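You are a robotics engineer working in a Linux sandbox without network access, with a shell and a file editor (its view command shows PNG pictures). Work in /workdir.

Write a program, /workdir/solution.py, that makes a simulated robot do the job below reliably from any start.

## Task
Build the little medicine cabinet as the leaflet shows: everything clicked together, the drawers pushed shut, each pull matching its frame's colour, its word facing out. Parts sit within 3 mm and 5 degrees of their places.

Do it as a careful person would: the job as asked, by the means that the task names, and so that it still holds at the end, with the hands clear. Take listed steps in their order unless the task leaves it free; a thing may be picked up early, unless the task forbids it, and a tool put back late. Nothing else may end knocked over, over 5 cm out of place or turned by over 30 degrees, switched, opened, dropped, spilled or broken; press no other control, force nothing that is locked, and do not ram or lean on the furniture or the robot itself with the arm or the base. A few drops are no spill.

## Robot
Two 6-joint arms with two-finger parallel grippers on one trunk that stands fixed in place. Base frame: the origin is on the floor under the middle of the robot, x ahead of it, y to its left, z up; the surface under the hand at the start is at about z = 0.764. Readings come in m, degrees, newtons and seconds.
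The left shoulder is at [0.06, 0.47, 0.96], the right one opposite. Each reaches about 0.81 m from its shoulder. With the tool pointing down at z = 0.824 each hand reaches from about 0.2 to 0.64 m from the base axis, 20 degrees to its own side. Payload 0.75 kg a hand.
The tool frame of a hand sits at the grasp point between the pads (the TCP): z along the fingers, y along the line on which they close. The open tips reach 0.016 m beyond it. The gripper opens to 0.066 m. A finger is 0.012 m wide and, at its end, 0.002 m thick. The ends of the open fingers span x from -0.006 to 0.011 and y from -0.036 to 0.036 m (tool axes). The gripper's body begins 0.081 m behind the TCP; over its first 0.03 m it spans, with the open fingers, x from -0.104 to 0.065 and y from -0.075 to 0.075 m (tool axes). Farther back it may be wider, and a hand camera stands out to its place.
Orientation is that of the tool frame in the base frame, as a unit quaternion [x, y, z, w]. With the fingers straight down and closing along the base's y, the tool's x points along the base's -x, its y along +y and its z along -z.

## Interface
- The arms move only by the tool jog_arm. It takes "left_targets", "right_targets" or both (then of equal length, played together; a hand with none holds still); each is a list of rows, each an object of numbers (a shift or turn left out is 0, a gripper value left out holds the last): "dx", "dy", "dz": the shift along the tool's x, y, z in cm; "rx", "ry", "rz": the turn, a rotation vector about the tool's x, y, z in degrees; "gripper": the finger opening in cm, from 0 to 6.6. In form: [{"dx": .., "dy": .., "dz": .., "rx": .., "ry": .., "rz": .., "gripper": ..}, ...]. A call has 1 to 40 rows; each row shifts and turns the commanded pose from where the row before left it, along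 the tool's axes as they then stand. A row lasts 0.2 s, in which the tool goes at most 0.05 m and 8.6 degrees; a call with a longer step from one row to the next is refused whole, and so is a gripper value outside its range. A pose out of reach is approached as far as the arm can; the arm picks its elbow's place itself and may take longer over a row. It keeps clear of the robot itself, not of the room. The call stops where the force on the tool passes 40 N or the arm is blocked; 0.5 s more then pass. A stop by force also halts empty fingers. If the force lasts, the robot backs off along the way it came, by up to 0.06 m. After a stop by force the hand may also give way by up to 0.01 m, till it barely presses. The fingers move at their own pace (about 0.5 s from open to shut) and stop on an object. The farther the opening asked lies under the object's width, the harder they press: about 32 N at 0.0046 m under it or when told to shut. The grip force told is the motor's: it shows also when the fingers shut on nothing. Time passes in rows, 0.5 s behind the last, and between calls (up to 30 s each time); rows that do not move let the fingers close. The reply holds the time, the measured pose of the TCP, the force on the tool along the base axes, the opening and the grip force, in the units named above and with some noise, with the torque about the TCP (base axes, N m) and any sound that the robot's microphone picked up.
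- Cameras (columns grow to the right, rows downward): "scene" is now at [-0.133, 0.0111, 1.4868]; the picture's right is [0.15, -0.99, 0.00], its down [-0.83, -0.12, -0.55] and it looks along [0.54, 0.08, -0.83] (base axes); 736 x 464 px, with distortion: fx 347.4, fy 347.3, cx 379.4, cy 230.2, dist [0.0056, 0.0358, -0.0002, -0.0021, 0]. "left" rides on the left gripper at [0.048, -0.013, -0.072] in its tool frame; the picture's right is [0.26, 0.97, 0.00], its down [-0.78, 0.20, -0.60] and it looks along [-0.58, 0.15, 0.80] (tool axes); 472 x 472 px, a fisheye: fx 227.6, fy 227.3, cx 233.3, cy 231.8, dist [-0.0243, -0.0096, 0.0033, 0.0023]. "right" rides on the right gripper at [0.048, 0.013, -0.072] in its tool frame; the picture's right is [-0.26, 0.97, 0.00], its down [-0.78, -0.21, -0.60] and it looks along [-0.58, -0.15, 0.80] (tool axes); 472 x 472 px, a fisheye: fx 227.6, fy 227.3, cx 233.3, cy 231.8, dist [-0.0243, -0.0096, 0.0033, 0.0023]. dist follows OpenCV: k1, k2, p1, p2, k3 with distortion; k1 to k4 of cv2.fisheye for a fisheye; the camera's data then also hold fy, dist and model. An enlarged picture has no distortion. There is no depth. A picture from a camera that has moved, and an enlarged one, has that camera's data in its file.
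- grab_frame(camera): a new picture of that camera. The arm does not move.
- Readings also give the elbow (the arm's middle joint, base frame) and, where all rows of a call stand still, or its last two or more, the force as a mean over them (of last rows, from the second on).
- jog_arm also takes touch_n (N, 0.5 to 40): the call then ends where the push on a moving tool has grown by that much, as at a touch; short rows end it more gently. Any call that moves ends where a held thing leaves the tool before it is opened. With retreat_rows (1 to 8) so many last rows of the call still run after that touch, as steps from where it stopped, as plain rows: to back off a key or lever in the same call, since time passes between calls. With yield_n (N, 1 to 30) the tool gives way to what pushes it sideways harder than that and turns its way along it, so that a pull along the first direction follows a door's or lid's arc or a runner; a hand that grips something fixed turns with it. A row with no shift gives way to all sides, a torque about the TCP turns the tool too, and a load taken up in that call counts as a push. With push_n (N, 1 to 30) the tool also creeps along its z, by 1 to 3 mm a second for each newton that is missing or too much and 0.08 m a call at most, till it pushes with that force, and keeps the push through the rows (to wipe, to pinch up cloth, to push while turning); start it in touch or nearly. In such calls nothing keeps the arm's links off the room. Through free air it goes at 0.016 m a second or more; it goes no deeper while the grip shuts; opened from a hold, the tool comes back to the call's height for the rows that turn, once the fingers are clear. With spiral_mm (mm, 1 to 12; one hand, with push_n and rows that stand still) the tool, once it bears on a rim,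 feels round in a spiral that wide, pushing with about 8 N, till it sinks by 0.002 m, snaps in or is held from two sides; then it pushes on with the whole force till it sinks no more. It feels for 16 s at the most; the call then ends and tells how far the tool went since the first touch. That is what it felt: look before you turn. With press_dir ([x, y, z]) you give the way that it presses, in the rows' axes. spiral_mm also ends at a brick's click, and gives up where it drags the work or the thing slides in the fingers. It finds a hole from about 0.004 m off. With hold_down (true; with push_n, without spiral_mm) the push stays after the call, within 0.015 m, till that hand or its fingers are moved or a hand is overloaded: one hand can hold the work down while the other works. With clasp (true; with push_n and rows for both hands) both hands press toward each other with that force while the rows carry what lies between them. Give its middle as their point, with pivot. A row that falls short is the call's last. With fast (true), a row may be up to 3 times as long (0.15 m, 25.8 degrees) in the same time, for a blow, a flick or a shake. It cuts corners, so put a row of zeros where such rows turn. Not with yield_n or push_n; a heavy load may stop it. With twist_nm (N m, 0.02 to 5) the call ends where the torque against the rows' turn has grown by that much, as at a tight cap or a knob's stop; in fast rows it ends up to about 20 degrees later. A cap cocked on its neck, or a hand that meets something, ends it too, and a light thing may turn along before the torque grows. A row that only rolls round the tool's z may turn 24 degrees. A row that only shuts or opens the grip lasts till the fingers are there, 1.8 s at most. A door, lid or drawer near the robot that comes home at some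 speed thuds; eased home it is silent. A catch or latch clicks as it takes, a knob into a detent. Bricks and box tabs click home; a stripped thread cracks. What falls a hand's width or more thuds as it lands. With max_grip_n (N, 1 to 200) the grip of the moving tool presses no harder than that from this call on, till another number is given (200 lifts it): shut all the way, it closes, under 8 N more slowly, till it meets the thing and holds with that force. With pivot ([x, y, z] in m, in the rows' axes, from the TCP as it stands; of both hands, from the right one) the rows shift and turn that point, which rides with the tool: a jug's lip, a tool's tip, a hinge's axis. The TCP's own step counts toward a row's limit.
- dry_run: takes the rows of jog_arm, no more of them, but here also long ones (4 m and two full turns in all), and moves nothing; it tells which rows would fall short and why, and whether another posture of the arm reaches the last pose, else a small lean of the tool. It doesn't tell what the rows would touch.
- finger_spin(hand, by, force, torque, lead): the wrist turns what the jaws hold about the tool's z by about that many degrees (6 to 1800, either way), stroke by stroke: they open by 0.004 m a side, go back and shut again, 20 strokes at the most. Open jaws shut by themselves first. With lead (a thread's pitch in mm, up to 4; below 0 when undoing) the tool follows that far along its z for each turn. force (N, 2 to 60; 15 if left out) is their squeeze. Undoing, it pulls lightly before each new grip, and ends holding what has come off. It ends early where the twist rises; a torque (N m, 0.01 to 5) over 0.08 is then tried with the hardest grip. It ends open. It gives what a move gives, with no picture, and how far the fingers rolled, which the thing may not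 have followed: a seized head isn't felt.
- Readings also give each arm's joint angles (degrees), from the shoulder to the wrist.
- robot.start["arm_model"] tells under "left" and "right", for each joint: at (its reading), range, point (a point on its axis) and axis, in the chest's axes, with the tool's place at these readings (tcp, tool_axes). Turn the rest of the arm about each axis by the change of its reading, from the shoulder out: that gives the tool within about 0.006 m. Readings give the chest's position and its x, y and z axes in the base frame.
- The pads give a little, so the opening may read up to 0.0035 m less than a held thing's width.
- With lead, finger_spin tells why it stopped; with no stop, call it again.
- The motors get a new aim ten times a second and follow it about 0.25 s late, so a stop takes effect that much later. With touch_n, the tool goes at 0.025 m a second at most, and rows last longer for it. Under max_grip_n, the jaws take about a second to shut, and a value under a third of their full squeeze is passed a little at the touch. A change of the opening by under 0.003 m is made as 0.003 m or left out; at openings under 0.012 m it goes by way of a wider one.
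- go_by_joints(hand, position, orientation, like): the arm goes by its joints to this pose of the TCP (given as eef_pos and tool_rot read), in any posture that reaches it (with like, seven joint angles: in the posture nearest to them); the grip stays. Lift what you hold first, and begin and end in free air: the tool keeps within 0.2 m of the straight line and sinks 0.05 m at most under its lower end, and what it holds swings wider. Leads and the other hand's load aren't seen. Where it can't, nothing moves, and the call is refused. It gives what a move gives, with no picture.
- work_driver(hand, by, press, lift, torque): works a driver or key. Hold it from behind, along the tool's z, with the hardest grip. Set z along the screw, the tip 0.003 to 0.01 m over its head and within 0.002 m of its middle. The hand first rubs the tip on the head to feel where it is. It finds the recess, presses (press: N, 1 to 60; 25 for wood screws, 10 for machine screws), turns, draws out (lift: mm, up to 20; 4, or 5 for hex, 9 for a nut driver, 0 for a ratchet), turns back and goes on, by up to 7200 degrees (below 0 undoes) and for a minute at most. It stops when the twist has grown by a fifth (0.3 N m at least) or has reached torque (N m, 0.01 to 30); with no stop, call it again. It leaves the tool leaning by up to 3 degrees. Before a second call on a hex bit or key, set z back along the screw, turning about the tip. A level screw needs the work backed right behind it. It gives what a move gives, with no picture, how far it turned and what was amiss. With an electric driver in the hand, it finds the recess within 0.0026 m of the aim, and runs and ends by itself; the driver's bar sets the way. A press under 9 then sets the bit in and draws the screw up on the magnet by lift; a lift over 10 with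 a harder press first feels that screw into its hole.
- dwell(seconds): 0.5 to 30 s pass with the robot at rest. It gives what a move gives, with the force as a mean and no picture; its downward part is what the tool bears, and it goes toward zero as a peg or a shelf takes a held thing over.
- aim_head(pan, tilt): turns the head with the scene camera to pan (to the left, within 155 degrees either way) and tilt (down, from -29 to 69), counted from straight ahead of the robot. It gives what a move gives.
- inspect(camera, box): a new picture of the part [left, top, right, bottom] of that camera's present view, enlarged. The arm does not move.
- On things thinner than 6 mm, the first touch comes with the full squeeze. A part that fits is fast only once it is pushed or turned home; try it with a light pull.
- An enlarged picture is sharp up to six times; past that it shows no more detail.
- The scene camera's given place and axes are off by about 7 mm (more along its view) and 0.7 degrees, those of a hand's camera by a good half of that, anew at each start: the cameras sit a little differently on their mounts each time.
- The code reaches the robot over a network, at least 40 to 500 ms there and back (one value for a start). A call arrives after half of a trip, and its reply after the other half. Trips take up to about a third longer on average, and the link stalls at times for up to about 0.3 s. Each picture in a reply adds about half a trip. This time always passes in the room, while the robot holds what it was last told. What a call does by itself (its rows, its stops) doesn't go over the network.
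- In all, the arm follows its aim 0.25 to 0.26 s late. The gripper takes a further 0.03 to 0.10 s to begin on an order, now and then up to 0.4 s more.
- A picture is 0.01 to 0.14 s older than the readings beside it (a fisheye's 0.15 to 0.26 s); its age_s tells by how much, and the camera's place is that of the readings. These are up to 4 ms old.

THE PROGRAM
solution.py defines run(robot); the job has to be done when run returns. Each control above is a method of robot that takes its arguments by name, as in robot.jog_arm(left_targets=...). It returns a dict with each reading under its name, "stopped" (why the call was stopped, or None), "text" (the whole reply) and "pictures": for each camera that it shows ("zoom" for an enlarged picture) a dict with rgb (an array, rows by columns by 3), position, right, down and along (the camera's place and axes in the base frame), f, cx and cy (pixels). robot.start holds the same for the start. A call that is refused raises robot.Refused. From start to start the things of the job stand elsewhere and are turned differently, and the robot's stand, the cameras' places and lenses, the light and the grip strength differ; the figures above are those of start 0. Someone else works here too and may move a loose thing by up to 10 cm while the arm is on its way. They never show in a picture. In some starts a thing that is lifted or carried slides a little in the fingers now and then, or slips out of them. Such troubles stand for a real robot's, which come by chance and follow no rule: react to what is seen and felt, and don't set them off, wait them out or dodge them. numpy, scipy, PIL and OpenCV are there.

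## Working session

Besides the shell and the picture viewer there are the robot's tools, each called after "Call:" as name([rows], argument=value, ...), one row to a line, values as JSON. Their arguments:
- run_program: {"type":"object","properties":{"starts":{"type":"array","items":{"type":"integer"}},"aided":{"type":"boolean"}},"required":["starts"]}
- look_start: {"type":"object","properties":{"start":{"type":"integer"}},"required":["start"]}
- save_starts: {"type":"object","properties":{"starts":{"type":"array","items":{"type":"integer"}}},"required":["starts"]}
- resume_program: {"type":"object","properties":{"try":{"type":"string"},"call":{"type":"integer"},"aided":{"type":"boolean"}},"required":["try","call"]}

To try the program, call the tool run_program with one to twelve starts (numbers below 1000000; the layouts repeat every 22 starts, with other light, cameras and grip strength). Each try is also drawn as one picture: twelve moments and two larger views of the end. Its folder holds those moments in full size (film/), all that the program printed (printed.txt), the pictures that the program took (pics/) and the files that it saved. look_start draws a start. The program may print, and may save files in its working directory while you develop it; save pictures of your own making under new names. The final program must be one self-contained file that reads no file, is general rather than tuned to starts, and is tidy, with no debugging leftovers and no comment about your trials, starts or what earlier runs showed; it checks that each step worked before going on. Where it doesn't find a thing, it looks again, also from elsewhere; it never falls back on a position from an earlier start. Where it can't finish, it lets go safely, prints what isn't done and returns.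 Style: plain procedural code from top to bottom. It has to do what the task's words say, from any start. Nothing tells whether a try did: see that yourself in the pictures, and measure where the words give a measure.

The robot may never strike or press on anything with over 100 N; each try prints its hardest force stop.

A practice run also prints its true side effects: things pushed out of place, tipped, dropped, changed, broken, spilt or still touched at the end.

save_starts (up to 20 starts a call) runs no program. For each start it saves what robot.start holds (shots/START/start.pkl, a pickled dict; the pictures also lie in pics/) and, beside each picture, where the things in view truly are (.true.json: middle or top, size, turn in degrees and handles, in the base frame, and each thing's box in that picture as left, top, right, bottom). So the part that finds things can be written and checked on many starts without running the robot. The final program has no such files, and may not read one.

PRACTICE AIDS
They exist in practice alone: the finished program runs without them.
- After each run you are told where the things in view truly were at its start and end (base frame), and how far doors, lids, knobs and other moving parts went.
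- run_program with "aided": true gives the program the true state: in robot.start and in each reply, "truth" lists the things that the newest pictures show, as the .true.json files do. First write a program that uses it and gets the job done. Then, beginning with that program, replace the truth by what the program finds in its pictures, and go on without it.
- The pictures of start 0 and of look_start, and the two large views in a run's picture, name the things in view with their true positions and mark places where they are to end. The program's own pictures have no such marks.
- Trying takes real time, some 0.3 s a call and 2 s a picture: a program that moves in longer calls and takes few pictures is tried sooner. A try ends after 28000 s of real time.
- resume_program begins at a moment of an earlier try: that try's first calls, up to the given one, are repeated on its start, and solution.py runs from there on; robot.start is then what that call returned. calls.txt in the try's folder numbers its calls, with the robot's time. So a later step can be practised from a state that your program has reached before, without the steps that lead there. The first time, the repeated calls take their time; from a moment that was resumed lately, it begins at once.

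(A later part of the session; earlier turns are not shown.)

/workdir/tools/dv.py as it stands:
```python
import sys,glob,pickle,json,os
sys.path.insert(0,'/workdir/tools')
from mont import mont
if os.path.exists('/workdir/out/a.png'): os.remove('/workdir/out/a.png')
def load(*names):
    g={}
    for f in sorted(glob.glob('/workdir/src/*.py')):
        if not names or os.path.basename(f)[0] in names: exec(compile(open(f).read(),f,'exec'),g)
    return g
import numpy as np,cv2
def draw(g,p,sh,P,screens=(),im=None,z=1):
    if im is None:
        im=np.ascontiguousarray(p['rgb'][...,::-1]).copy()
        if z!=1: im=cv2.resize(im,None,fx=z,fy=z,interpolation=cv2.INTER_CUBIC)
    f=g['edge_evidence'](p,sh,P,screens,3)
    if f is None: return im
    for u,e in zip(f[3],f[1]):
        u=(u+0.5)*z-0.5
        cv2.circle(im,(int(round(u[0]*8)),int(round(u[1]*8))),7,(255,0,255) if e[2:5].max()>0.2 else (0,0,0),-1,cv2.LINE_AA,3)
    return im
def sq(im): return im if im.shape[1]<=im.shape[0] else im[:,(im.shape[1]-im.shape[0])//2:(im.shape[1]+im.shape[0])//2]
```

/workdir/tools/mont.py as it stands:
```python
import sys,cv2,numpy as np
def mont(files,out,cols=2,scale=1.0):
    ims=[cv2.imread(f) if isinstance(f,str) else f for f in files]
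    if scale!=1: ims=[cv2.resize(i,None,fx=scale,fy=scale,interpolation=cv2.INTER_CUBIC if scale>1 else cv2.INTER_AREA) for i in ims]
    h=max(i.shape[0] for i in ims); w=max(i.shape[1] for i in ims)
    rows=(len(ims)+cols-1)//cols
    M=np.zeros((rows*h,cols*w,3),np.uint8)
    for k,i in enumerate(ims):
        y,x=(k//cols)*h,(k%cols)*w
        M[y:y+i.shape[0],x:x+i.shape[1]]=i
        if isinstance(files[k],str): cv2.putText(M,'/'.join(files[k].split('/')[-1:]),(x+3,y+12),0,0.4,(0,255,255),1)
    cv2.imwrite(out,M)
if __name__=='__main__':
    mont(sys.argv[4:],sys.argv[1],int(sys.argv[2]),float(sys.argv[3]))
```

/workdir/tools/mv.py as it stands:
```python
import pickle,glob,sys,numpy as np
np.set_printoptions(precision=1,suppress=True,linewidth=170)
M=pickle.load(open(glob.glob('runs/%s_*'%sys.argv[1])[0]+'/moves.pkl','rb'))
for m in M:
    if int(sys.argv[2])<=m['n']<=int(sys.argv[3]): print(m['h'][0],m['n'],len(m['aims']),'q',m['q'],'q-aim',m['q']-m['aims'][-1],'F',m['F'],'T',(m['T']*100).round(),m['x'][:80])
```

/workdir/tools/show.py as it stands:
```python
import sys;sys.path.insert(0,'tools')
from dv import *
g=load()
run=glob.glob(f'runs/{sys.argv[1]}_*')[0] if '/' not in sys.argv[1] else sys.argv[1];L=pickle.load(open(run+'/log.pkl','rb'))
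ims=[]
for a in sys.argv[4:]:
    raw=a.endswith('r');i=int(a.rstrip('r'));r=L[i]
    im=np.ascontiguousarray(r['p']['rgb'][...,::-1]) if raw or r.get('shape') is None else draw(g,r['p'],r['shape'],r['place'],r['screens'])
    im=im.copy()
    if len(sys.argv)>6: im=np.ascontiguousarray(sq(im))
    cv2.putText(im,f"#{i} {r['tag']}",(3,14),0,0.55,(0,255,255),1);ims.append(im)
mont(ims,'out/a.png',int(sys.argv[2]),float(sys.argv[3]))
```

```bash
cd /workdir; for r in runs/028*; do echo $r; grep '==\|!!\|step\|Traceback\|plan\|drawer [0-9]\|hand sees\|lost \[.[a-z]' $r/log.txt | cut -c1-130; done
```

```text
runs/028_start3
== refreshed call 35 t=0
  . step click the green frame on
  . plan green frame 1 0.15 10 [('left', [518, 318, 822], [-17, 34, 86, -1, 60, -18]), ('left', [459, 168, 872], [-36, 33, 77, -1,
== refreshed call 80 t=0
  . step click the yellow frame on
  . plan yellow frame 1 0.01 2 [('left', [517, 571, 821], [13, 31, 90, -1, 58, 12]), ('left', [457, 277, 922], [-25, 18, 91, -1, 7
== refreshed call 121 t=0
  . step click the top on
  . plan top 1 0.38 13 [('left', [459, 69, 800], [-45, 53, 54, -1, 73, 43]), ('left', [399, 218, 950], [-36, 13, 92, -1, 74, 51])]
== refreshed call 173 t=0
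  . step click the handle on
  . plan handle 2 0.55 4 [('right', [550, -66, 817], [32, 59, 41, 22, 68, -65]), ('right', [331, -36, 817], [52, 30, 96, 23, 37, -
== set down call 191 t=0
  . plan handle 1 0.09 2 [('left', [331, -40, 815], [-62, 56, 44, -1, 80, 27]), ('left', [454, 218, 974], [-32, 21, 76, -1, 82, 55
== refreshed call 239 t=0
  . step put a drawer into the blue frame
  . plan first drawer 1 3.37 533 [('left', [333, 22, 806], [-65, 38, 83, 22, 52, 99]), ('left', [341, 172, 815], [-54, 19, 117, 27
  . plan second drawer 1 3.95 476 [('left', [324, 566, 807], [23, 3, 143, -11, 24, -148]), ('left', [331, 271, 816], [-40, 10, 130
  . plan third drawer 1 3.71 439 [('left', [333, 322, 806], [-36, 6, 142, 39, 19, 105]), ('left', [341, 172, 815], [-54, 19, 117, 
  . plan first drawer 1 3.37 533 [('left', [333, 22, 806], [-65, 38, 83, 22, 52, 99]), ('left', [341, 172, 815], [-54, 19, 117, 27
  . drawer 0 0.71 83.38
== refreshed call 280 t=0
  . step push the drawer in the blue frame shut
  . drawer 0 0.8 1.23
== refreshed call 290 t=0
  . step click the blue pull on
  . plan blue pull 2 6.41 120 [('right', [424, -44, 792], [51, 35, 107, -141, 14, 149]), ('right', [371, -88, 790], [37, 31, 112, 
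  . hand sees pull the same
== set down call 307 t=0
  . plan blue pull 1 2.57 14 [('left', [372, -64, 790], [-52, 47, 78, -56, 30, -99]), ('left', [372, 223, 803], [-54, 21, 131, 88,
  . hand sees pull FLIPPED
  . drawer 0 0.88 7.34
== refreshed call 404 t=0
  . step push the drawer in the blue frame shut
  . drawer 0 0.9 -0.41
== refreshed call 415 t=0
  . step put a drawer into the green frame
  . plan second drawer 1 2.53 235 [('left', [330, 566, 809], [26, 1, 149, -39, 14, 61]), ('left', [388, 273, 867], [-37, 6, 124, 2
  . plan third drawer 1 2.13 184 [('left', [330, 322, 808], [-37, 5, 143, 38, 20, -74]), ('left', [392, 174, 867], [-48, 17, 107, 
  . plan third drawer 1 2.13 184 [('left', [330, 322, 808], [-37, 5, 143, 38, 20, -74]), ('left', [392, 174, 867], [-48, 17, 107, 
  . drawer 1 0.82 45.8
  . drawer 0 0.74 -0.75
== refreshed call 464 t=0
  . step push the drawer in the green frame shut
  . drawer 1 0.87 -1.05
  . drawer 0 0.85 -1.12
== refreshed call 475 t=0
  . step click the green pull on
  . plan green pull 3 2.44 34 [('right', [500, -102, 793], [38, 53, 55, 4, 71, 0]), ('right', [454, -79, 794], [43, 49, 63, 4, 67,
  . hand sees pull the same
== set down call 492 t=0
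  . plan green pull 2 2.26 33 [('left', [445, -75, 790], [-61, 54, 65, 49, 29, -71]), ('left', [291, 111, 790], [-64, 54, 64, 15, 
  . hand sees pull the same
== set down call 508 t=0
  . plan green pull 1 1.12 12 [('left', [292, 121, 796], [-50, 22, 117, -29, 29, 61]), ('left', [397, 223, 859], [-43, 13, 115, 21
  . hand sees pull FLIPPED
  . drawer 1 1.02 -1.14
  . drawer 0 0.91 0.08
== refreshed call 560 t=0
  . step put a drawer into the yellow frame
  . plan second drawer 1 1.83 110 [('left', [324, 566, 808], [20, 6, 136, -1, 37, 19]), ('left', [372, 272, 916], [-32, 6, 109, -1
  . plan second drawer 1 1.83 110 [('left', [324, 566, 808], [20, 6, 136, -1, 37, 19]), ('left', [372, 272, 916], [-32, 6, 109, -1
  . drawer 2 0.82 55.48
  . drawer 0 0.72 2.4
== refreshed call 606 t=0
  . step push the drawer in the blue frame shut
  . drawer 2 0.9 44.65
  . drawer 1 0.84 3.42
  . drawer 0 0.86 4.15
== refreshed call 617 t=0
  . step push the drawer in the blue frame shut
  . drawer 2 0.87 43.87
  . drawer 1 0.68 2.78
  . drawer 0 0.79 1.76
== refreshed call 628 t=0
  . step push the drawer in the blue frame shut
  . drawer 2 0.87 43.78
  . drawer 1 0.74 2.79
  . drawer 0 0.84 1.9
== refreshed call 639 t=0
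  . step push the drawer in the blue frame shut
  . drawer 2 0.88 44.84
  . drawer 1 0.75 2.75
  . drawer 0 0.77 2.92
== refreshed call 650 t=0
  . step push the drawer in the blue frame shut
  . drawer 2 0.89 44.87
  . drawer 1 0.81 2.81
  . drawer 0 0.85 2.59
== refreshed call 661 t=0
  . step push the drawer in the blue frame shut
  . drawer 2 0.92 44.38
  . drawer 1 0.88 2.16
  . drawer 0 0.83 2.07
== refreshed call 672 t=0
  . step push the drawer in the blue frame shut
  . drawer 2 0.94 44.02
  . drawer 1 0.96 1.45
  . drawer 0 0.69 1.81
== refreshed call 683 t=0
  . step push the drawer in the blue frame shut
  . drawer 2 0.98 43.26
  . drawer 1 0.86 1.05
  . drawer 0 0.76 1.56
== refreshed call 694 t=0
  . step push the drawer in the blue frame shut
  . drawer 2 0.94 42.67
  . drawer 1 1.1 0.13
  . drawer 0 0.87 0.36
== refreshed call 705 t=0
  . step push the drawer in the yellow frame shut
  . drawer 2 0.79 0.88
  . drawer 1 0.92 1.86
  . drawer 0 0.92 1.4
== refreshed call 716 t=0
  . step push the drawer in the green frame shut
  . drawer 2 0.93 -1.16
  . drawer 1 0.97 -0.54
  . drawer 0 0.92 -0.49
== refreshed call 727 t=0
  . step click the yellow pull on
  . plan blue frame 1 0.22 2 [('left', [506, 227, 974], [-28, 30, 62, -1, 88, 47]), ('left', [512, 238, 974], [-27, 30, 62, -1, 88
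  . drawer 2 0.9 -2.79
  . drawer 1 0.99 -2.32
  . drawer 0 0.85 -2.45
== refreshed call 747 t=0
  . step click the yellow pull on
  . plan yellow pull 2 2.69 18 [('right', [304, -88, 787], [47, 57, 59, 24, 101, 23]), ('right', [414, -3, 794], [36, 54, 67, 59, 
  . hand sees pull the same
== set down call 764 t=0
  . plan yellow pull 1 0.88 4 [('left', [409, 2, 795], [-52, 44, 73, -5, 43, 9]), ('left', [437, 240, 909], [-36, 11, 107, 15, 47,
  . hand sees pull the same
  . drawer 2 0.89 -0.93
  . drawer 1 0.97 -1.25
  . drawer 0 0.84 -1.17
== refreshed call 805 t=0
runs/028_start4
== refreshed call 35 t=0
  . step click the green frame on
  . plan green frame 1 0.14 6 [('left', [502, 214, 822], [-29, 41, 73, 0, 66, -30]), ('left', [442, 65, 872], [-45, 48, 49, 0, 82,
== refreshed call 74 t=0
  . step click the yellow frame on
  . plan yellow frame 1 0.02 2 [('left', [503, 467, 822], [0, 29, 94, 0, 56, -2]), ('left', [443, 174, 922], [-36, 28, 74, 0, 76, 
== refreshed call 119 t=0
  . step click the top on
  . plan top 1 2.08 34 [('right', [441, -61, 800], [39, 42, 81, 32, 41, -76]), ('right', [383, 89, 951], [55, 49, 38, 15, 68, -40]
!! TROUBLE the right arm was stopped: stopped in row 5 (right hand): the held thing left the tool; the commanded pose is now the m
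  . lost ['top', 'green pull']
== refreshed call 141 t=0
  . step click the top on
!! TROUBLE the top is not found call 141
  . lost ['top', 'green pull']
== refreshed call 146 t=0
  . step click the top on
!! TROUBLE the top is not found call 146
  . lost ['top', 'green pull']
== refreshed call 151 t=0
  . step click the top on
!! TROUBLE the top is not found call 151
Traceback (most recent call last): | line 1805, in do_job | line 1658, in stack_on | line 1639, in loose | <run_path>.Stuck: the t
```

```bash
cd /workdir; sed -n '/step click the top/,/TROUBLE the top/p' runs/028_start4/log.txt | grep -v there | cut -c1-200 | head -40; python3 tools/mv.py 028 119 140 2>/dev/null | head -0; python3 - <<'E'
import pickle,numpy as np
np.set_printoptions(precision=1,suppress=True,linewidth=170)
for m in pickle.load(open('runs/028_start4/moves.pkl','rb')):
    if 119<m['n']<140: print(m['h'][0],m['n'],len(m['aims']),m['q'],m['gap'],m['F'],m['x'][:150])
E
```

```text
  . step click the top on
  . plan top 1 2.08 34 [('right', [441, -61, 800], [39, 42, 81, 32, 41, -76]), ('right', [383, 89, 951], [55, 49, 38, 15, 68, -40])]
  . travel right 28 0.0 False
  ~right blue/green/white/yellow #133 0.89 [ 0.6  4.1  0.5  0.3  0.1 -0. ]
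  . errors right [-1.11 -0.46  0.58  2.69 -0.03  1.47 -7.44  2.33  1.42] shift [-0.78  1.13  0.24  0.03  0.19 -0.08]
  ~right white #134 0.89 [ 0.1 -0.1  0.1 -0.2 -0.1 -0.2]
  . at [ 2.09 -0.16  2.42] [ 0.28  0.02 -0.21]
  . at [ 0.47 -0.03  2.39] [ 0.16  0.3  -0.31]
  . at [0.99 0.7  1.6 ] [ 0.4  -0.18 -0.1 ]
  . at [-1.42  0.92  1.27] [-0.35 -0.11 -0.09]
  . gap 3.0
  . at [-2.64 -0.73 -5.96] [-0.76  0.48 -0.16]
  ~right white #135 0.78 [-0.2 -0.3  0.5  0.3  0.5  0.2]
  . grip [-0.81  0.09  0.23  0.42  0.39  0.26]
  . travel right 24 0.0 False
  ! call 131 stopped in row 5 (right hand): the held thing left the tool; the commanded pose is now the measured one
the right arm was stopped: stopped in row 5 (right hand): the held thing left the tool; the commanded pose is now the measured one
!! TROUBLE the right arm was stopped: stopped in row 5 (right hand): the held thing left the tool; the commanded pose is now the measured one call 131
  . at [2.49 1.13 5.88] [ 0.91 -0.7  -0.52]
  . travel right 25 0.0 False
  ~scene blue/green/yellow #136 0.92 [ 0.2 -0.  -0.4  0.1  0.1 -0. ]
  ~scene white #137 0.22 [ 9.4 -9.2 12.4 -1.  -0.7 -2. ]
  ~scene green #138 0.61 [-2.5  9.8 -3.8 -2.  -1.  -1. ]
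  . lost ['top', 'green pull']
  ~scene white #139 0.34 [-3.3  1.1  0.   0.2  0.2 -0.6]
  ~scene white #140 0.48 [ 2.6  1.2  0.4 -0.2 -0.3  3.2]
  ~scene green #141 0.34 [ -4.    0.  -15.1  -0.   -4.9  -0.1]
  ~scene green #142 0.40 [11.3  0.  -0.6 -0.1 -6.8 -0.1]
  ~scene green #143 0.41 [  0.1 -10.5  -0.5   3.7  -0.2  -0. ]
  ~scene green #144 0.29 [  2.8 -11.7   0.   -0.    0.1   2.7]
  ~scene green #145 0.47 [ 1.9 -7.9  0.1  0.2 -0.1  3.7]
== refreshed call 141 t=0
  . step click the top on
the top is not found
!! TROUBLE the top is not found call 141
  . step click the top on
the top is not found
!! TROUBLE the top is not found call 146
  . step click the top on
the top is not found
r 120 32 [ 38.6  37.4  81.8  30.1  46.2 -74.1] 66.0 [ 1.2  1.7 -0.1] 
r 121 2 [ 38.6  37.4  81.7  30.1  46.1 -74. ] 21.6 [ 1.8  0.9 -0.6] 
r 124 8 [ 38.6  40.1  82.4  31.9  43.1 -76.3] 21.6 [-3.8 -3.2  0. ] 
r 125 10 [ 39.6  42.6  81.   32.   41.9 -76. ] 21.6 [-3.6 -2.4 -0.6] 
r 126 6 [ 39.6  42.7  81.2  32.8  41.3 -76.6] 21.6 [ 2.1  2.  -0.9] 
r 127 6 [ 39.6  42.8  81.1  32.9  42.1 -76.7] 21.6 [-1.2 -0.9 -0.7] 
r 128 2 [ 39.6  42.8  81.1  32.6  41.9 -76.1] 3.0 [1.2 1.4 1.1] 
r 129 8 [ 39.6  38.7  80.1  29.4  47.  -71.9] 3.0 [ 0.1  0.2 -5.1] 
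r 131 28 [ 38.8  23.8  84.4  26.1  57.  -66.3] 0.0 [-3.4 -2.2 -1.3] stopped in row 5 (right hand): the held thing left the tool; the commanded pose is now the measured one
r 132 2 [ 38.8  23.8  84.3  26.3  56.7 -66.7] 21.9 [ 2.8  1.3 -0.3] 
r 133 13 [ 36.8  19.2  82.4  25.3  62.2 -65.8] 21.9 [5.9 4.9 1.7] 
r 134 29 [ -1.  -24.7 112.3   0.7  92.5  -0.9] 21.9 [ 1.5  0.6 -1.4] 
```

View /workdir/runs/028_start4/film.png

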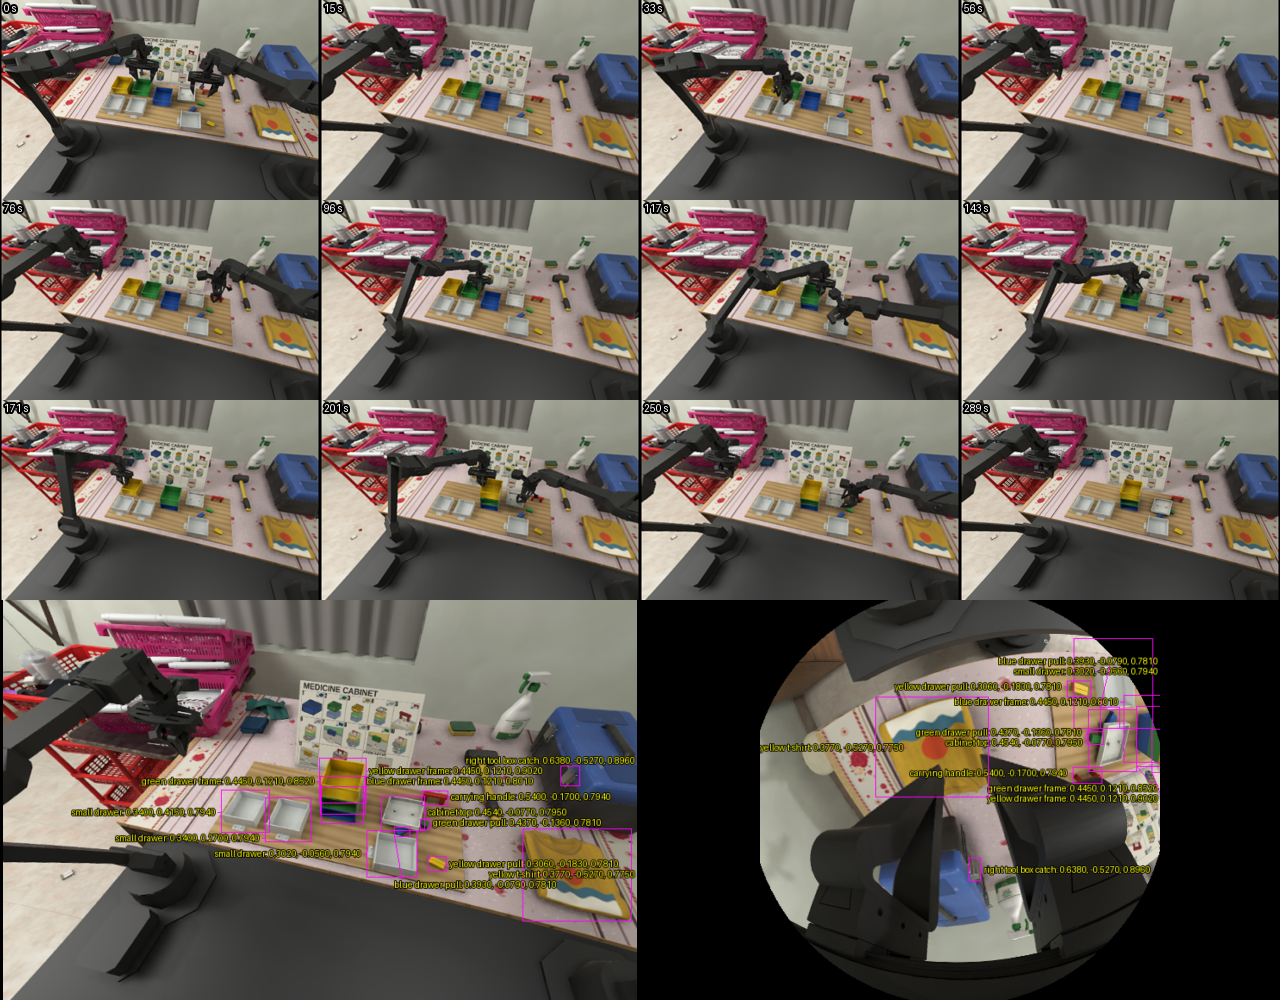

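```bash
cd /workdir; awk '/== refreshed call 560/,/== refreshed call 650/' runs/028_start3/log.txt | grep 'scene\|drawer [0-9]\|true small\|true blue\|pushed\|==' | tail -52 | cut -c1-120; python3 - <<'E'
import pickle,numpy as np,sys
sys.path.insert(0,'tools')
from dv import *
g=load();np.set_printoptions(precision=1,suppress=True,linewidth=170)
L=pickle.load(open('runs/028_start3/log.pkl','rb'));print(len(L))
E
```

```text
  . drawer 2 0.87 43.78
  ~scene green/white #640 0.65 [ 0.7 -0.9 -0.5 -0.  -0.6  0.3]
  ~scene green/white #641 0.74 [-2.8  1.2  0.1  0.2  0.  -0.4]
  ~scene green/white #642 0.70 [ 9.8 -1.  -0.4 -0.  -0.6  0.3]
  ~scene green/white #643 0.15 [-0.3  0.5  0.4  0.1  0.4 -0.1]
  ~scene green/white #644 0.21 [-4.6  0.5  1.1  0.2  1.4 -0.3]
  ~scene green/white #645 0.21 [ 7.3  0.6  1.1  0.3  1.4 -0.4]
  ~scene green/white #646 0.03 [ 2.1 -0.2  0.3  0.1  0.4  0. ]
  ~scene green/white #647 0.03 [13.7 -0.   0.5  0.1  0.6 -0. ]
  ~scene green/white #648 0.00 [ 9.7 -0.1 -0.1 -0.  -0.1  0.1]
  ~scene green/white #649 0.00 [ 6.3 -0.1 -0.   0.  -0.1  0. ]
  ~scene green/white #650 0.00 [-1.1 -0.1 -0.   0.  -0.   0. ]
  . drawer 1 0.74 2.79
  ~scene blue/white #651 0.70 [-1.1 -1.   0.5  0.2  0.8  0.3]
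  ~scene blue/white #652 0.70 [-1.1 -1.   0.5  0.2  0.8  0.3]
  ~scene blue/white #653 0.84 [10.1 -1.1  1.9  0.2  2.5  0.3]
  . drawer 0 0.84 1.9
== refreshed call 639 t=0
  ~scene blue/green/red/white/yellow #655 0.88 [ 0.2 -2.6  0.8  0.  -0.1 -0.7]
  . pushed [ 0.85 -0.76 -1.09] [-4.1  3.2  2.8]
     true blue drawer frame [0.477, 0.223, 0.801] -79.0 0
     true small drawer [0.42, 0.211, 0.904] -78.0 0
     true small drawer [0.462, 0.221, 0.853] -79.0 0
     true small drawer [0.463, 0.221, 0.803] -79.0 0
  ~scene blue/green/red/white/yellow #656 0.86 [ 3.6  2.6  0.2  1.2 -0.2  0.8]
  ~scene white #657 0.88 [-1.1 -2.9 -0.4  0.2 -0.4  0.8]
  . drawer 2 0.88 44.84
  ~scene green/white #658 0.75 [ 0.  -1.  -0.6 -0.1 -0.7  0.3]
  ~scene green/white #659 0.75 [-2.7 -1.  -0.6 -0.1 -0.7  0.3]
  ~scene green/white #660 0.75 [ 9.1 -1.  -0.5 -0.1 -0.6  0.3]
  ~scene green/white #661 0.15 [-7.1  0.4 -0.1  0.1 -0.1 -0.1]
  ~scene green/white #662 0.25 [-6.2  0.3  1.5  0.2  2.  -0.1]
  ~scene green/white #663 0.25 [ 5.7  0.2  1.7  0.2  2.1 -0.1]
  ~scene green/white #664 0.05 [ 3.3 -0.2  0.1  0.   0.2  0.1]
  ~scene green/white #665 0.07 [14.5 -0.2  0.2  0.   0.2  0.1]
  ~scene green/white #666 0.01 [ 2.8 -0.2 -0.   0.  -0.   0.1]
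  ~scene green/white #667 0.00 [4.6 0.  0.1 0.  0.1 0. ]
  ~scene green/white #668 0.00 [5.2 0.  0.  0.  0.  0. ]
  . drawer 1 0.75 2.75
  ~scene blue/white #669 0.68 [-2.4 -1.1  1.   0.2  1.3  0.3]
  ~scene blue/white #670 0.68 [-2.4 -1.1  1.   0.2  1.3  0.3]
  ~scene blue/white #671 0.77 [ 9.1 -1.1  2.   0.3  2.6  0.3]
  ~scene blue/white #672 0.18 [ 6.4 -1.6  0.3  0.2  0.3  0.5]
  ~scene blue/white #673 0.17 [18.  -1.6  0.5  0.2  0.6  0.5]
  ~scene blue/white #674 0.00 [10.7 -0.   0.1 -0.   0.   0. ]
  ~scene blue/white #675 0.00 [6.8 0.  0.2 0.  0.2 0. ]
  ~scene blue/white #676 0.01 [ 3.3  0.1  0.  -0.  -0.   0. ]
  ~scene blue/white #677 0.00 [-0.   0.1 -0.  -0.  -0.   0. ]
  ~scene blue/white #678 0.00 [-1.1  0.1 -0.  -0.  -0.   0. ]
  ~scene blue/white #679 0.02 [ 8.7  0.  -0.3 -0.  -0.4  0. ]
  . drawer 0 0.77 2.92
== refreshed call 650 t=0
811
```

```bash
cd /workdir; grep 'step\|relative\|true .* pull\|lowered\|press \|snap\|line up\|miss\|true small' runs/028_start3/log.txt | awk '/line up/{n++;l=$0;next}{if(n)print l,"(x"n")";n=0;print}' | grep -v 'step push' | awk '/step put/{d=1}/step click/{d=0}{if(!(/true small/&&!d))print}' | awk '/step put a drawer into the blue/{p=1}p' | cut -c1-105 | awk '/true small/{next}1' | head -150
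```

```text
  . step put a drawer into the blue frame
  . relative [-127.21   -1.23   -2.17   -0.03   -1.42    0.8 ] [0.42 0.6  0.54 0.39 0.34 0.33]
  . relative [-114.85    0.31   -1.04   -0.21   -0.62   -0.99] [0.43 0.61 0.52 0.38 0.34 0.37]
  . miss [ 0.93 -1.63 -1.19 -0.11 -0.09 -0.14]
  . miss [-0.15  1.15  0.3   0.2   0.25  0.15]
  . relative [-102.98   -2.32    1.05    0.35    1.07    1.39] [0.41 0.55 0.49 0.37 0.34 0.34]
  . relative [-81.21  -0.36   0.7   -0.4    0.02   0.4 ] [0.38 0.48 0.43 0.4  0.38 0.34]
  . step click the blue pull on
  . relative [ 6.2   4.01 26.95 -0.21 -4.65  0.43] [0.22 0.45 0.26 0.48 0.5  0.34]
  . relative [-3.01 -3.53 12.35 -2.12  5.74 -0.7 ] [0.31 0.61 0.29 0.46 0.51 0.37]
     true blue drawer pull [0.373, 0.216, 0.809] -89.0 7
  . line up [-0.   -0.55  0.    1.61 -5.28  0.96] 5.22 (x12)
  . lowered [-1.17  0.61 -3.78 -0.97  5.35 -1.12] [-3.4  3.   9.1]
  . relative [ 2.06 -4.21  4.6  -0.48  3.06 -0.58] [0.32 1.46 1.5  3.28 0.68 0.58]
     true blue drawer pull [0.375, 0.22, 0.802] -90.0 6
  . relative [-2.95  8.42 12.12 -0.91  1.44 -0.09] [0.27 0.59 0.3  0.53 0.54 0.48]
     true blue drawer pull [0.373, 0.223, 0.811] -89.0 3
  . line up [ 0.31 -0.68  0.    0.5  -1.7   0.63] 10.28 (x12)
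  . lowered [-2.12  1.47 -4.85  0.15  2.01 -0.66] [-2.   1.9  6.3]
  . relative [-2.86 -2.12  8.13  0.67  2.7  -0.79] [0.3  0.6  0.34 0.6  0.59 0.47]
     true blue drawer pull [0.375, 0.216, 0.802] -90.0 3
  . relative [-0.72 -2.47  9.69 -0.5  -0.31  0.58] [0.26 0.51 0.32 0.6  0.54 0.42]
     true blue drawer pull [0.377, 0.217, 0.807] -89.0 0
  . line up [ 0.33 -0.07  0.   -0.16  0.73 -0.59] 2.4 (x12)
  . lowered [-2.65  3.23 -7.66  1.19  0.05  0.62] [-1.2  0.8  3.6]
  . relative [-0.03  0.7   0.59 -0.22  1.07  1.49] [0.3  0.5  0.35 0.75 0.59 0.54]
     true blue drawer pull [0.375, 0.222, 0.798] -89.0 1
  . press 3 [-0.9   0.43 -1.78] [ 1.1 -1.9  3.9]
  . press 5 [-1.13  0.15 -2.28] [-0.4 -1.5 10.8]
  . press 7 [-2.55  0.38 -4.09] [-0.1 -0.1 10.9]
  . press 9 [-4.29  0.34 -7.49] [-1.8 -1.4 11. ]
  . press 11 [-3.64 -0.04 -8.22] [-7.3  1.8 21.5]
  . press 13 [-3.32 -0.04 -8.42] [-5.8  1.  22.8]
  ! call 397 heard: snap
  . press 15 [-3.11 -0.23 -9.21] [-3.9  0.8 21.1]
     true blue drawer pull [0.379, 0.222, 0.797] -88.0 0
  . step put a drawer into the green frame
  . relative [-126.08    0.82    0.29   -0.13   -1.06    0.34] [0.42 0.81 0.56 0.4  0.34 0.38]
  . relative [-116.23    0.37   -0.61    0.27   -0.06   -0.38] [0.47 0.88 0.56 0.39 0.34 0.38]
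  . miss [-1.16 -0.05 -0.2   0.24  0.05 -0.15]
  . relative [-102.63    0.8    -0.49    0.31    0.2     0.16] [0.55 1.05 0.6  0.4  0.34 0.39]
  . relative [-77.41  -0.58   0.17  -0.64  -0.05  -0.49] [0.62 1.12 0.61 0.45 0.43 0.43]
  . relative [-51.66   2.39  -0.13   0.42   0.26  -0.28] [1.05 1.87 0.9  0.55 0.55 0.56]
  . relative [-44.91   0.12   0.4    0.49   0.16  -0.15] [1.09 1.9  0.92 0.56 0.61 0.56]
  . step click the green pull on
  . relative [-1.41  1.12 31.17 -0.05 -1.95 -0.6 ] [0.3  0.33 0.26 0.42 0.58 0.43]
  . relative [ 0.99 -0.46 13.5  -0.54  0.15 -0.12] [0.28 0.3  0.26 0.44 0.64 0.47]
     true green drawer pull [0.39, 0.221, 0.861] -87.0 1
  . line up [-0.16  0.13  0.    0.34 -0.45  0.38] 4.31 (x8)
  . lowered [-0.93  0.81 -6.39  0.3   0.96 -0.36] [-1.1  0.6  2.2]
  . relative [-2.09  0.44  2.52  0.17  1.51  1.6 ] [0.4  0.4  0.33 0.54 0.74 0.57]
     true green drawer pull [0.388, 0.222, 0.849] -87.0 2
  . press 3 [-0.39  0.4  -0.82] [ 1.9 -1.6  4.8]
  . press 5 [-1.19  0.81 -2.34] [-0.5 -0.2  7. ]
  . press 7 [-1.09  0.81 -2.55] [-2.5 -1.  10.6]
  . press 9 [-0.71  0.71 -2.64] [-2.6 -1.3 14.5]
  . press 11 [-0.7   0.73 -2.65] [-1.8  0.2 15.7]
  . press 13 [-0.7   0.72 -2.95] [-4.1 -0.2 16.2]
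  . press 15 [-0.9   0.74 -3.16] [-2.1 -1.3 18.6]
  . press 17 [-0.7   0.75 -3.26] [-3.1 -1.9 22.2]
  . press 19 [-0.6   0.75 -3.36] [-3.  -1.8 23.7]
  . press 21 [-1.08  0.98 -3.68] [-6.   0.  23.1]
  . press 23 [-0.99  1.06 -3.87] [-5.  -1.7 26.5]
  ! call 553 heard: snap
  . press 25 [-0.1   1.26 -3.97] [-4.7 -3.2 29.1]
     true blue drawer pull [0.387, 0.222, 0.797] -87.0 0
     true green drawer pull [0.389, 0.223, 0.847] -87.0 0
  . step put a drawer into the yellow frame
  . relative [-124.8     1.     -0.89    0.88   -1.24   -0.  ] [0.39 0.52 0.53 0.33 0.3  0.31]
  . relative [-118.49    1.97    0.44    0.07    0.51   -0.  ] [0.41 0.51 0.51 0.32 0.29 0.31]
  . miss [ 0.6   1.49  0.22  0.28 -0.06  0.11]
  . miss [-0.99 -0.25 -0.91 -0.17  0.29 -0.  ]
  . miss [ 1.05  0.91  0.31  0.16 -0.17 -0.01]
  . relative [-102.85    0.29    1.8     0.28    0.09    0.21] [0.42 0.47 0.47 0.33 0.32 0.33]
  . relative [-77.64  -0.73   0.52  -0.43   0.14  -0.28] [0.41 0.41 0.41 0.33 0.33 0.34]
  . relative [-54.73  -0.24   1.15  -0.47  -0.55  -0.49] [0.36 0.3  0.32 0.29 0.34 0.28]
  . step click the yellow pull on
  . step click the yellow pull on
  . relative [-2.51 -1.79 30.17  0.34 -1.82 -0.06] [0.3  0.32 0.26 0.4  0.54 0.4 ]
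  . relative [ 1.75 -0.19 13.02 -0.59 -1.43 -0.14] [0.51 0.33 0.59 0.84 0.8  0.78]
     true yellow drawer pull [0.433, 0.237, 0.91] -89.0 1
  . line up [0.12 0.17 0.   0.41 0.77 0.04] 4.0 (x2)
  . lowered [-0.28 -0.24 -6.82 -0.06 -0.25  0.04] [-1.3  0.4  1.8]
  . relative [ 0.29  0.33  1.78  0.01  0.   -0.46] [0.55 0.38 0.62 0.88 0.94 0.82]
     true yellow drawer pull [0.431, 0.237, 0.899] -89.0 2
  . press 3 [-0.41  0.19 -1.  ] [ 1.1 -1.9  6.1]
  . press 5 [-0.52  0.42 -1.71] [-0.2  0.  10. ]
  ! call 798 heard: snap
  . press 7 [-0.15  0.19 -2.19] [-0.1 -1.2 13.4]
     true blue drawer pull [0.432, 0.237, 0.797] -89.0 0
     true green drawer pull [0.432, 0.237, 0.847] -89.0 0
     true yellow drawer pull [0.431, 0.237, 0.897] -89.0 0
```

```bash
cd /workdir; awk '/step click the blue pull/,/press 3/' runs/028_start3/log.txt | awk '/watch/{p=1}p' | grep -v 'line up\|there\|errors\|true blue drawer frame' | cut -c1-125 | head -72
```

```text
  . watch right 2.28 [315  80 833] [65 37 85 -5 22  9]
  . travel right 26 2.26 False
  ~right blue/green/red/white/yellow #303 0.78 [-0.4 -6.9  2.7 -0.5  0.1 -0.1]
  ~scene blue/green/red/white/yellow #304 0.94 [ 1.1 -0.1  1.1  0.1  0.2  0.3]
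  ~right white #305 0.71 [ 0.6 -0.4 -0.  -0.2 -0.4 -0.3]
  ~right blue #306 0.89 [-0.9  4.4 -1.5 -2.9  5.1  0.2]
  . sight right [-0.93  4.38 -1.55 -2.86  5.11  0.19] [1.25 1.99 0.55 0.54 1.17 0.72]
  ~scene white #307 0.84 [ 1.2 -1.1  0.5  0.7  0.   0.1]
  ~scene blue #308 0.00 [ 0.  0.  0. -0.  0. -0.]
  ~left white #309 0.72 [-0.7 -1.3  0.5  0.3 -0.2 -0.3]
  ~left blue #310 0.86 [ 1.7 -2.   1.6  3.9 -6.5  0.4]
  . sight left [ 0.72  2.09  0.06  1.12 -1.68  0.52] [0.27 0.67 1.04 1.63 0.62 0.46]
  ~right white #311 0.71 [-0.1 -0.1  0.1 -0.  -0.  -0. ]
  ~right blue #312 0.87 [-0.5  1.6 -0.8 -1.1  5.3  0.3]
  . sight right [-0.53  1.63 -0.8  -1.08  5.25  0.25] [1.27 2.02 0.56 0.55 1.2  0.74]
  ~scene white #313 0.72 [ 0.2  0.1  0.1  0.3 -0.  -0. ]
  ~scene blue #314 0.00 [ 0. -0.  0.  0.  0. -0.]
  ~left white #315 0.70 [ 0.  -0.   0.1  0.1 -0.1  0. ]
  ~left blue #316 0.86 [ 0.9 -3.3  1.7  3.7 -6.4 -0. ]
  . sight left [ 0.52 -1.71  0.93  2.72 -1.46  0.17] [0.27 0.67 1.04 1.63 0.62 0.46]
  . relative [ 6.2   4.01 26.95 -0.21 -4.65  0.43] [0.22 0.45 0.26 0.48 0.5  0.34]
  ~right white #317 0.75 [ 1.2  2.3 -0.1  0.1  0.3  0. ]
  ~right blue #318 1.03 [-3.8 -3.7  0.3 -2.1  6.8 -2. ]
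  . sight right [-3.82 -3.75  0.34 -2.05  6.81 -1.98] [1.13 1.83 0.48 0.52 1.02 0.71]
  ~scene white #319 0.00 [ 0.  0. -0.  0. -0. -0.]
  ~left white #320 0.87 [-2.4  0.2  5.9 -0.  -0.6 -0.5]
  ~left blue #321 0.99 [ 2.1  3.2 -6.1  2.5  0.5  2.2]
  . sight left [-1.99 -0.19 -6.19  0.69  6.94  0.21] [0.42 1.01 1.22 1.77 0.7  0.72]
  ~right white #322 0.70 [-0.7 -1.2  0.5 -0.1 -0.  -0.2]
  ~right blue #323 1.02 [-0.2 -1.1  0.3 -0.6  2.  -1.5]
  . sight right [-0.19 -1.09  0.27 -0.62  2.04 -1.49] [1.07 1.77 0.45 0.51 0.99 0.67]
  ~scene white #324 0.00 [ 0.  0. -0.  0. -0. -0.]
  ~left white #325 0.85 [ 0.2  0.2 -0.4  0.2 -0.1  0.1]
  ~left blue #326 0.99 [ 1.8  3.  -5.5  2.4  0.1  2.2]
  . sight left [ 1.6   1.96 -5.37  1.83  1.99  0.72] [0.71 1.14 1.77 1.85 0.73 0.78]
  . relative [-3.01 -3.53 12.35 -2.12  5.74 -0.7 ] [0.31 0.61 0.29 0.46 0.51 0.37]
     true blue drawer pull [0.373, 0.216, 0.809] -89.0 7
  . lowered [-1.17  0.61 -3.78 -0.97  5.35 -1.12] [-3.4  3.   9.1]
  ~right white #327 0.35 [ 2.  -2.7 -2.1  0.1 -2.1 -0.1]
  ~scene white #328 0.00 [ 0.  0. -0.  0. -0. -0.]
  ~left white #329 0.68 [-1.7  1.5 -3.  -0.3 -3.4 -0.2]
  ~left blue #330 0.92 [ 4.4 -1.9  3.4 -1.2 -4.5  0.3]
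  . sight left [ 4.35 -1.87  3.43 -1.2  -4.46  0.27] [0.28 1.25 1.26 4.11 0.63 0.58]
  ~right white #331 0.19 [-2.8 -2.5 -2.8 -0.4 -0.  -0.1]
  ~scene white #332 1.15 [-1.5  0.1 -1.2  0.1 -0.1 -0.1]
  ~scene blue #333 0.00 [ 0.  0. -0.  0. -0. -0.]
  ~left white #334 0.78 [ 0.3  3.9  4.8  0.1 -2.2  0.1]
  ~left blue #335 0.95 [-1.3 -3.2 -3.6  1.5  2.2  0.3]
  . sight left [-1.26 -3.21 -3.61  1.46  2.17  0.27] [0.32 1.72 1.7  4.49 0.69 0.6 ]
  . relative [ 2.06 -4.21  4.6  -0.48  3.06 -0.58] [0.32 1.46 1.5  3.28 0.68 0.58]
     true blue drawer pull [0.375, 0.22, 0.802] -90.0 6
  ~right white #336 0.66 [ 3.2 -0.1  0.4  0.4 -0.2  0.3]
  ~right blue #337 0.97 [-4.6  7.1 -0.  -0.9  3.  -1.3]
  . sight right [-4.61  7.09 -0.02 -0.87  3.01 -1.31] [1.34 2.29 0.7  0.61 1.18 0.99]
  ~scene white #338 0.67 [ 0.5 -1.6  0.1  0.2  0.   0. ]
  ~scene blue #339 0.00 [ 0.  0.  0.  0. -0.  0.]
  ~left white #340 0.78 [ 1.5 -2.6  2.1 -0.1 -0.1 -0.6]
  ~left blue #341 0.99 [ 0.2 -3.6 -1.9  2.7 -0.1  2.1]
  . sight left [-4.78  2.99 -1.78  1.87  2.78  0.68] [0.44 1.03 1.09 1.76 0.68 0.73]
  ~right white #342 0.68 [-0.7 -1.2  0.5 -0.1 -0.2 -0.1]
  ~right blue #343 0.95 [ 1.4  2.7 -0.7 -0.4  1.1 -0.6]
  . sight right [ 1.45  2.75 -0.67 -0.43  1.05 -0.64] [1.21 2.03 0.62 0.6  1.18 0.95]
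  ~scene white #344 0.63 [-1.1 -0.4 -1.1  0.2 -0.1  0.2]
  ~scene blue #345 0.00 [-0.  0.  0. -0.  0.  0.]
  ~left white #346 0.87 [-2.1  4.8  6.5  0.  -1.2 -0. ]
  ~left blue #347 0.70 [ 1.9  0.4 -7.1  2.   0.5  1.9]
  . sight left [ 3.04  2.79 -7.73  1.64  1.54  1.17] [0.42 1.27 1.21 2.48 0.74 0.91]
  . relative [-2.95  8.42 12.12 -0.91  1.44 -0.09] [0.27 0.59 0.3  0.53 0.54 0.48]
     true blue drawer pull [0.373, 0.223, 0.811] -89.0 3
  . lowered [-2.12  1.47 -4.85  0.15  2.01 -0.66] [-2.   1.9  6.3]
  ~right white #348 0.52 [ 7.1  3.7 -4.   0.1 -1.2 -0.3]
  ~scene white #349 1.06 [-1.  -1.2 -1.   0.1 -0.3 -0.1]
```

```bash
cd /workdir; sed -i 's/^run=.*;L=/run=glob.glob(f"runs\/{sys.argv[1]}*")[0];L=/' tools/show.py; python3 tools/show.py 028_start3 4 0.85 305 306 309 310 317 318 320 321 336 337 346 347
```

```text
(no output)
```

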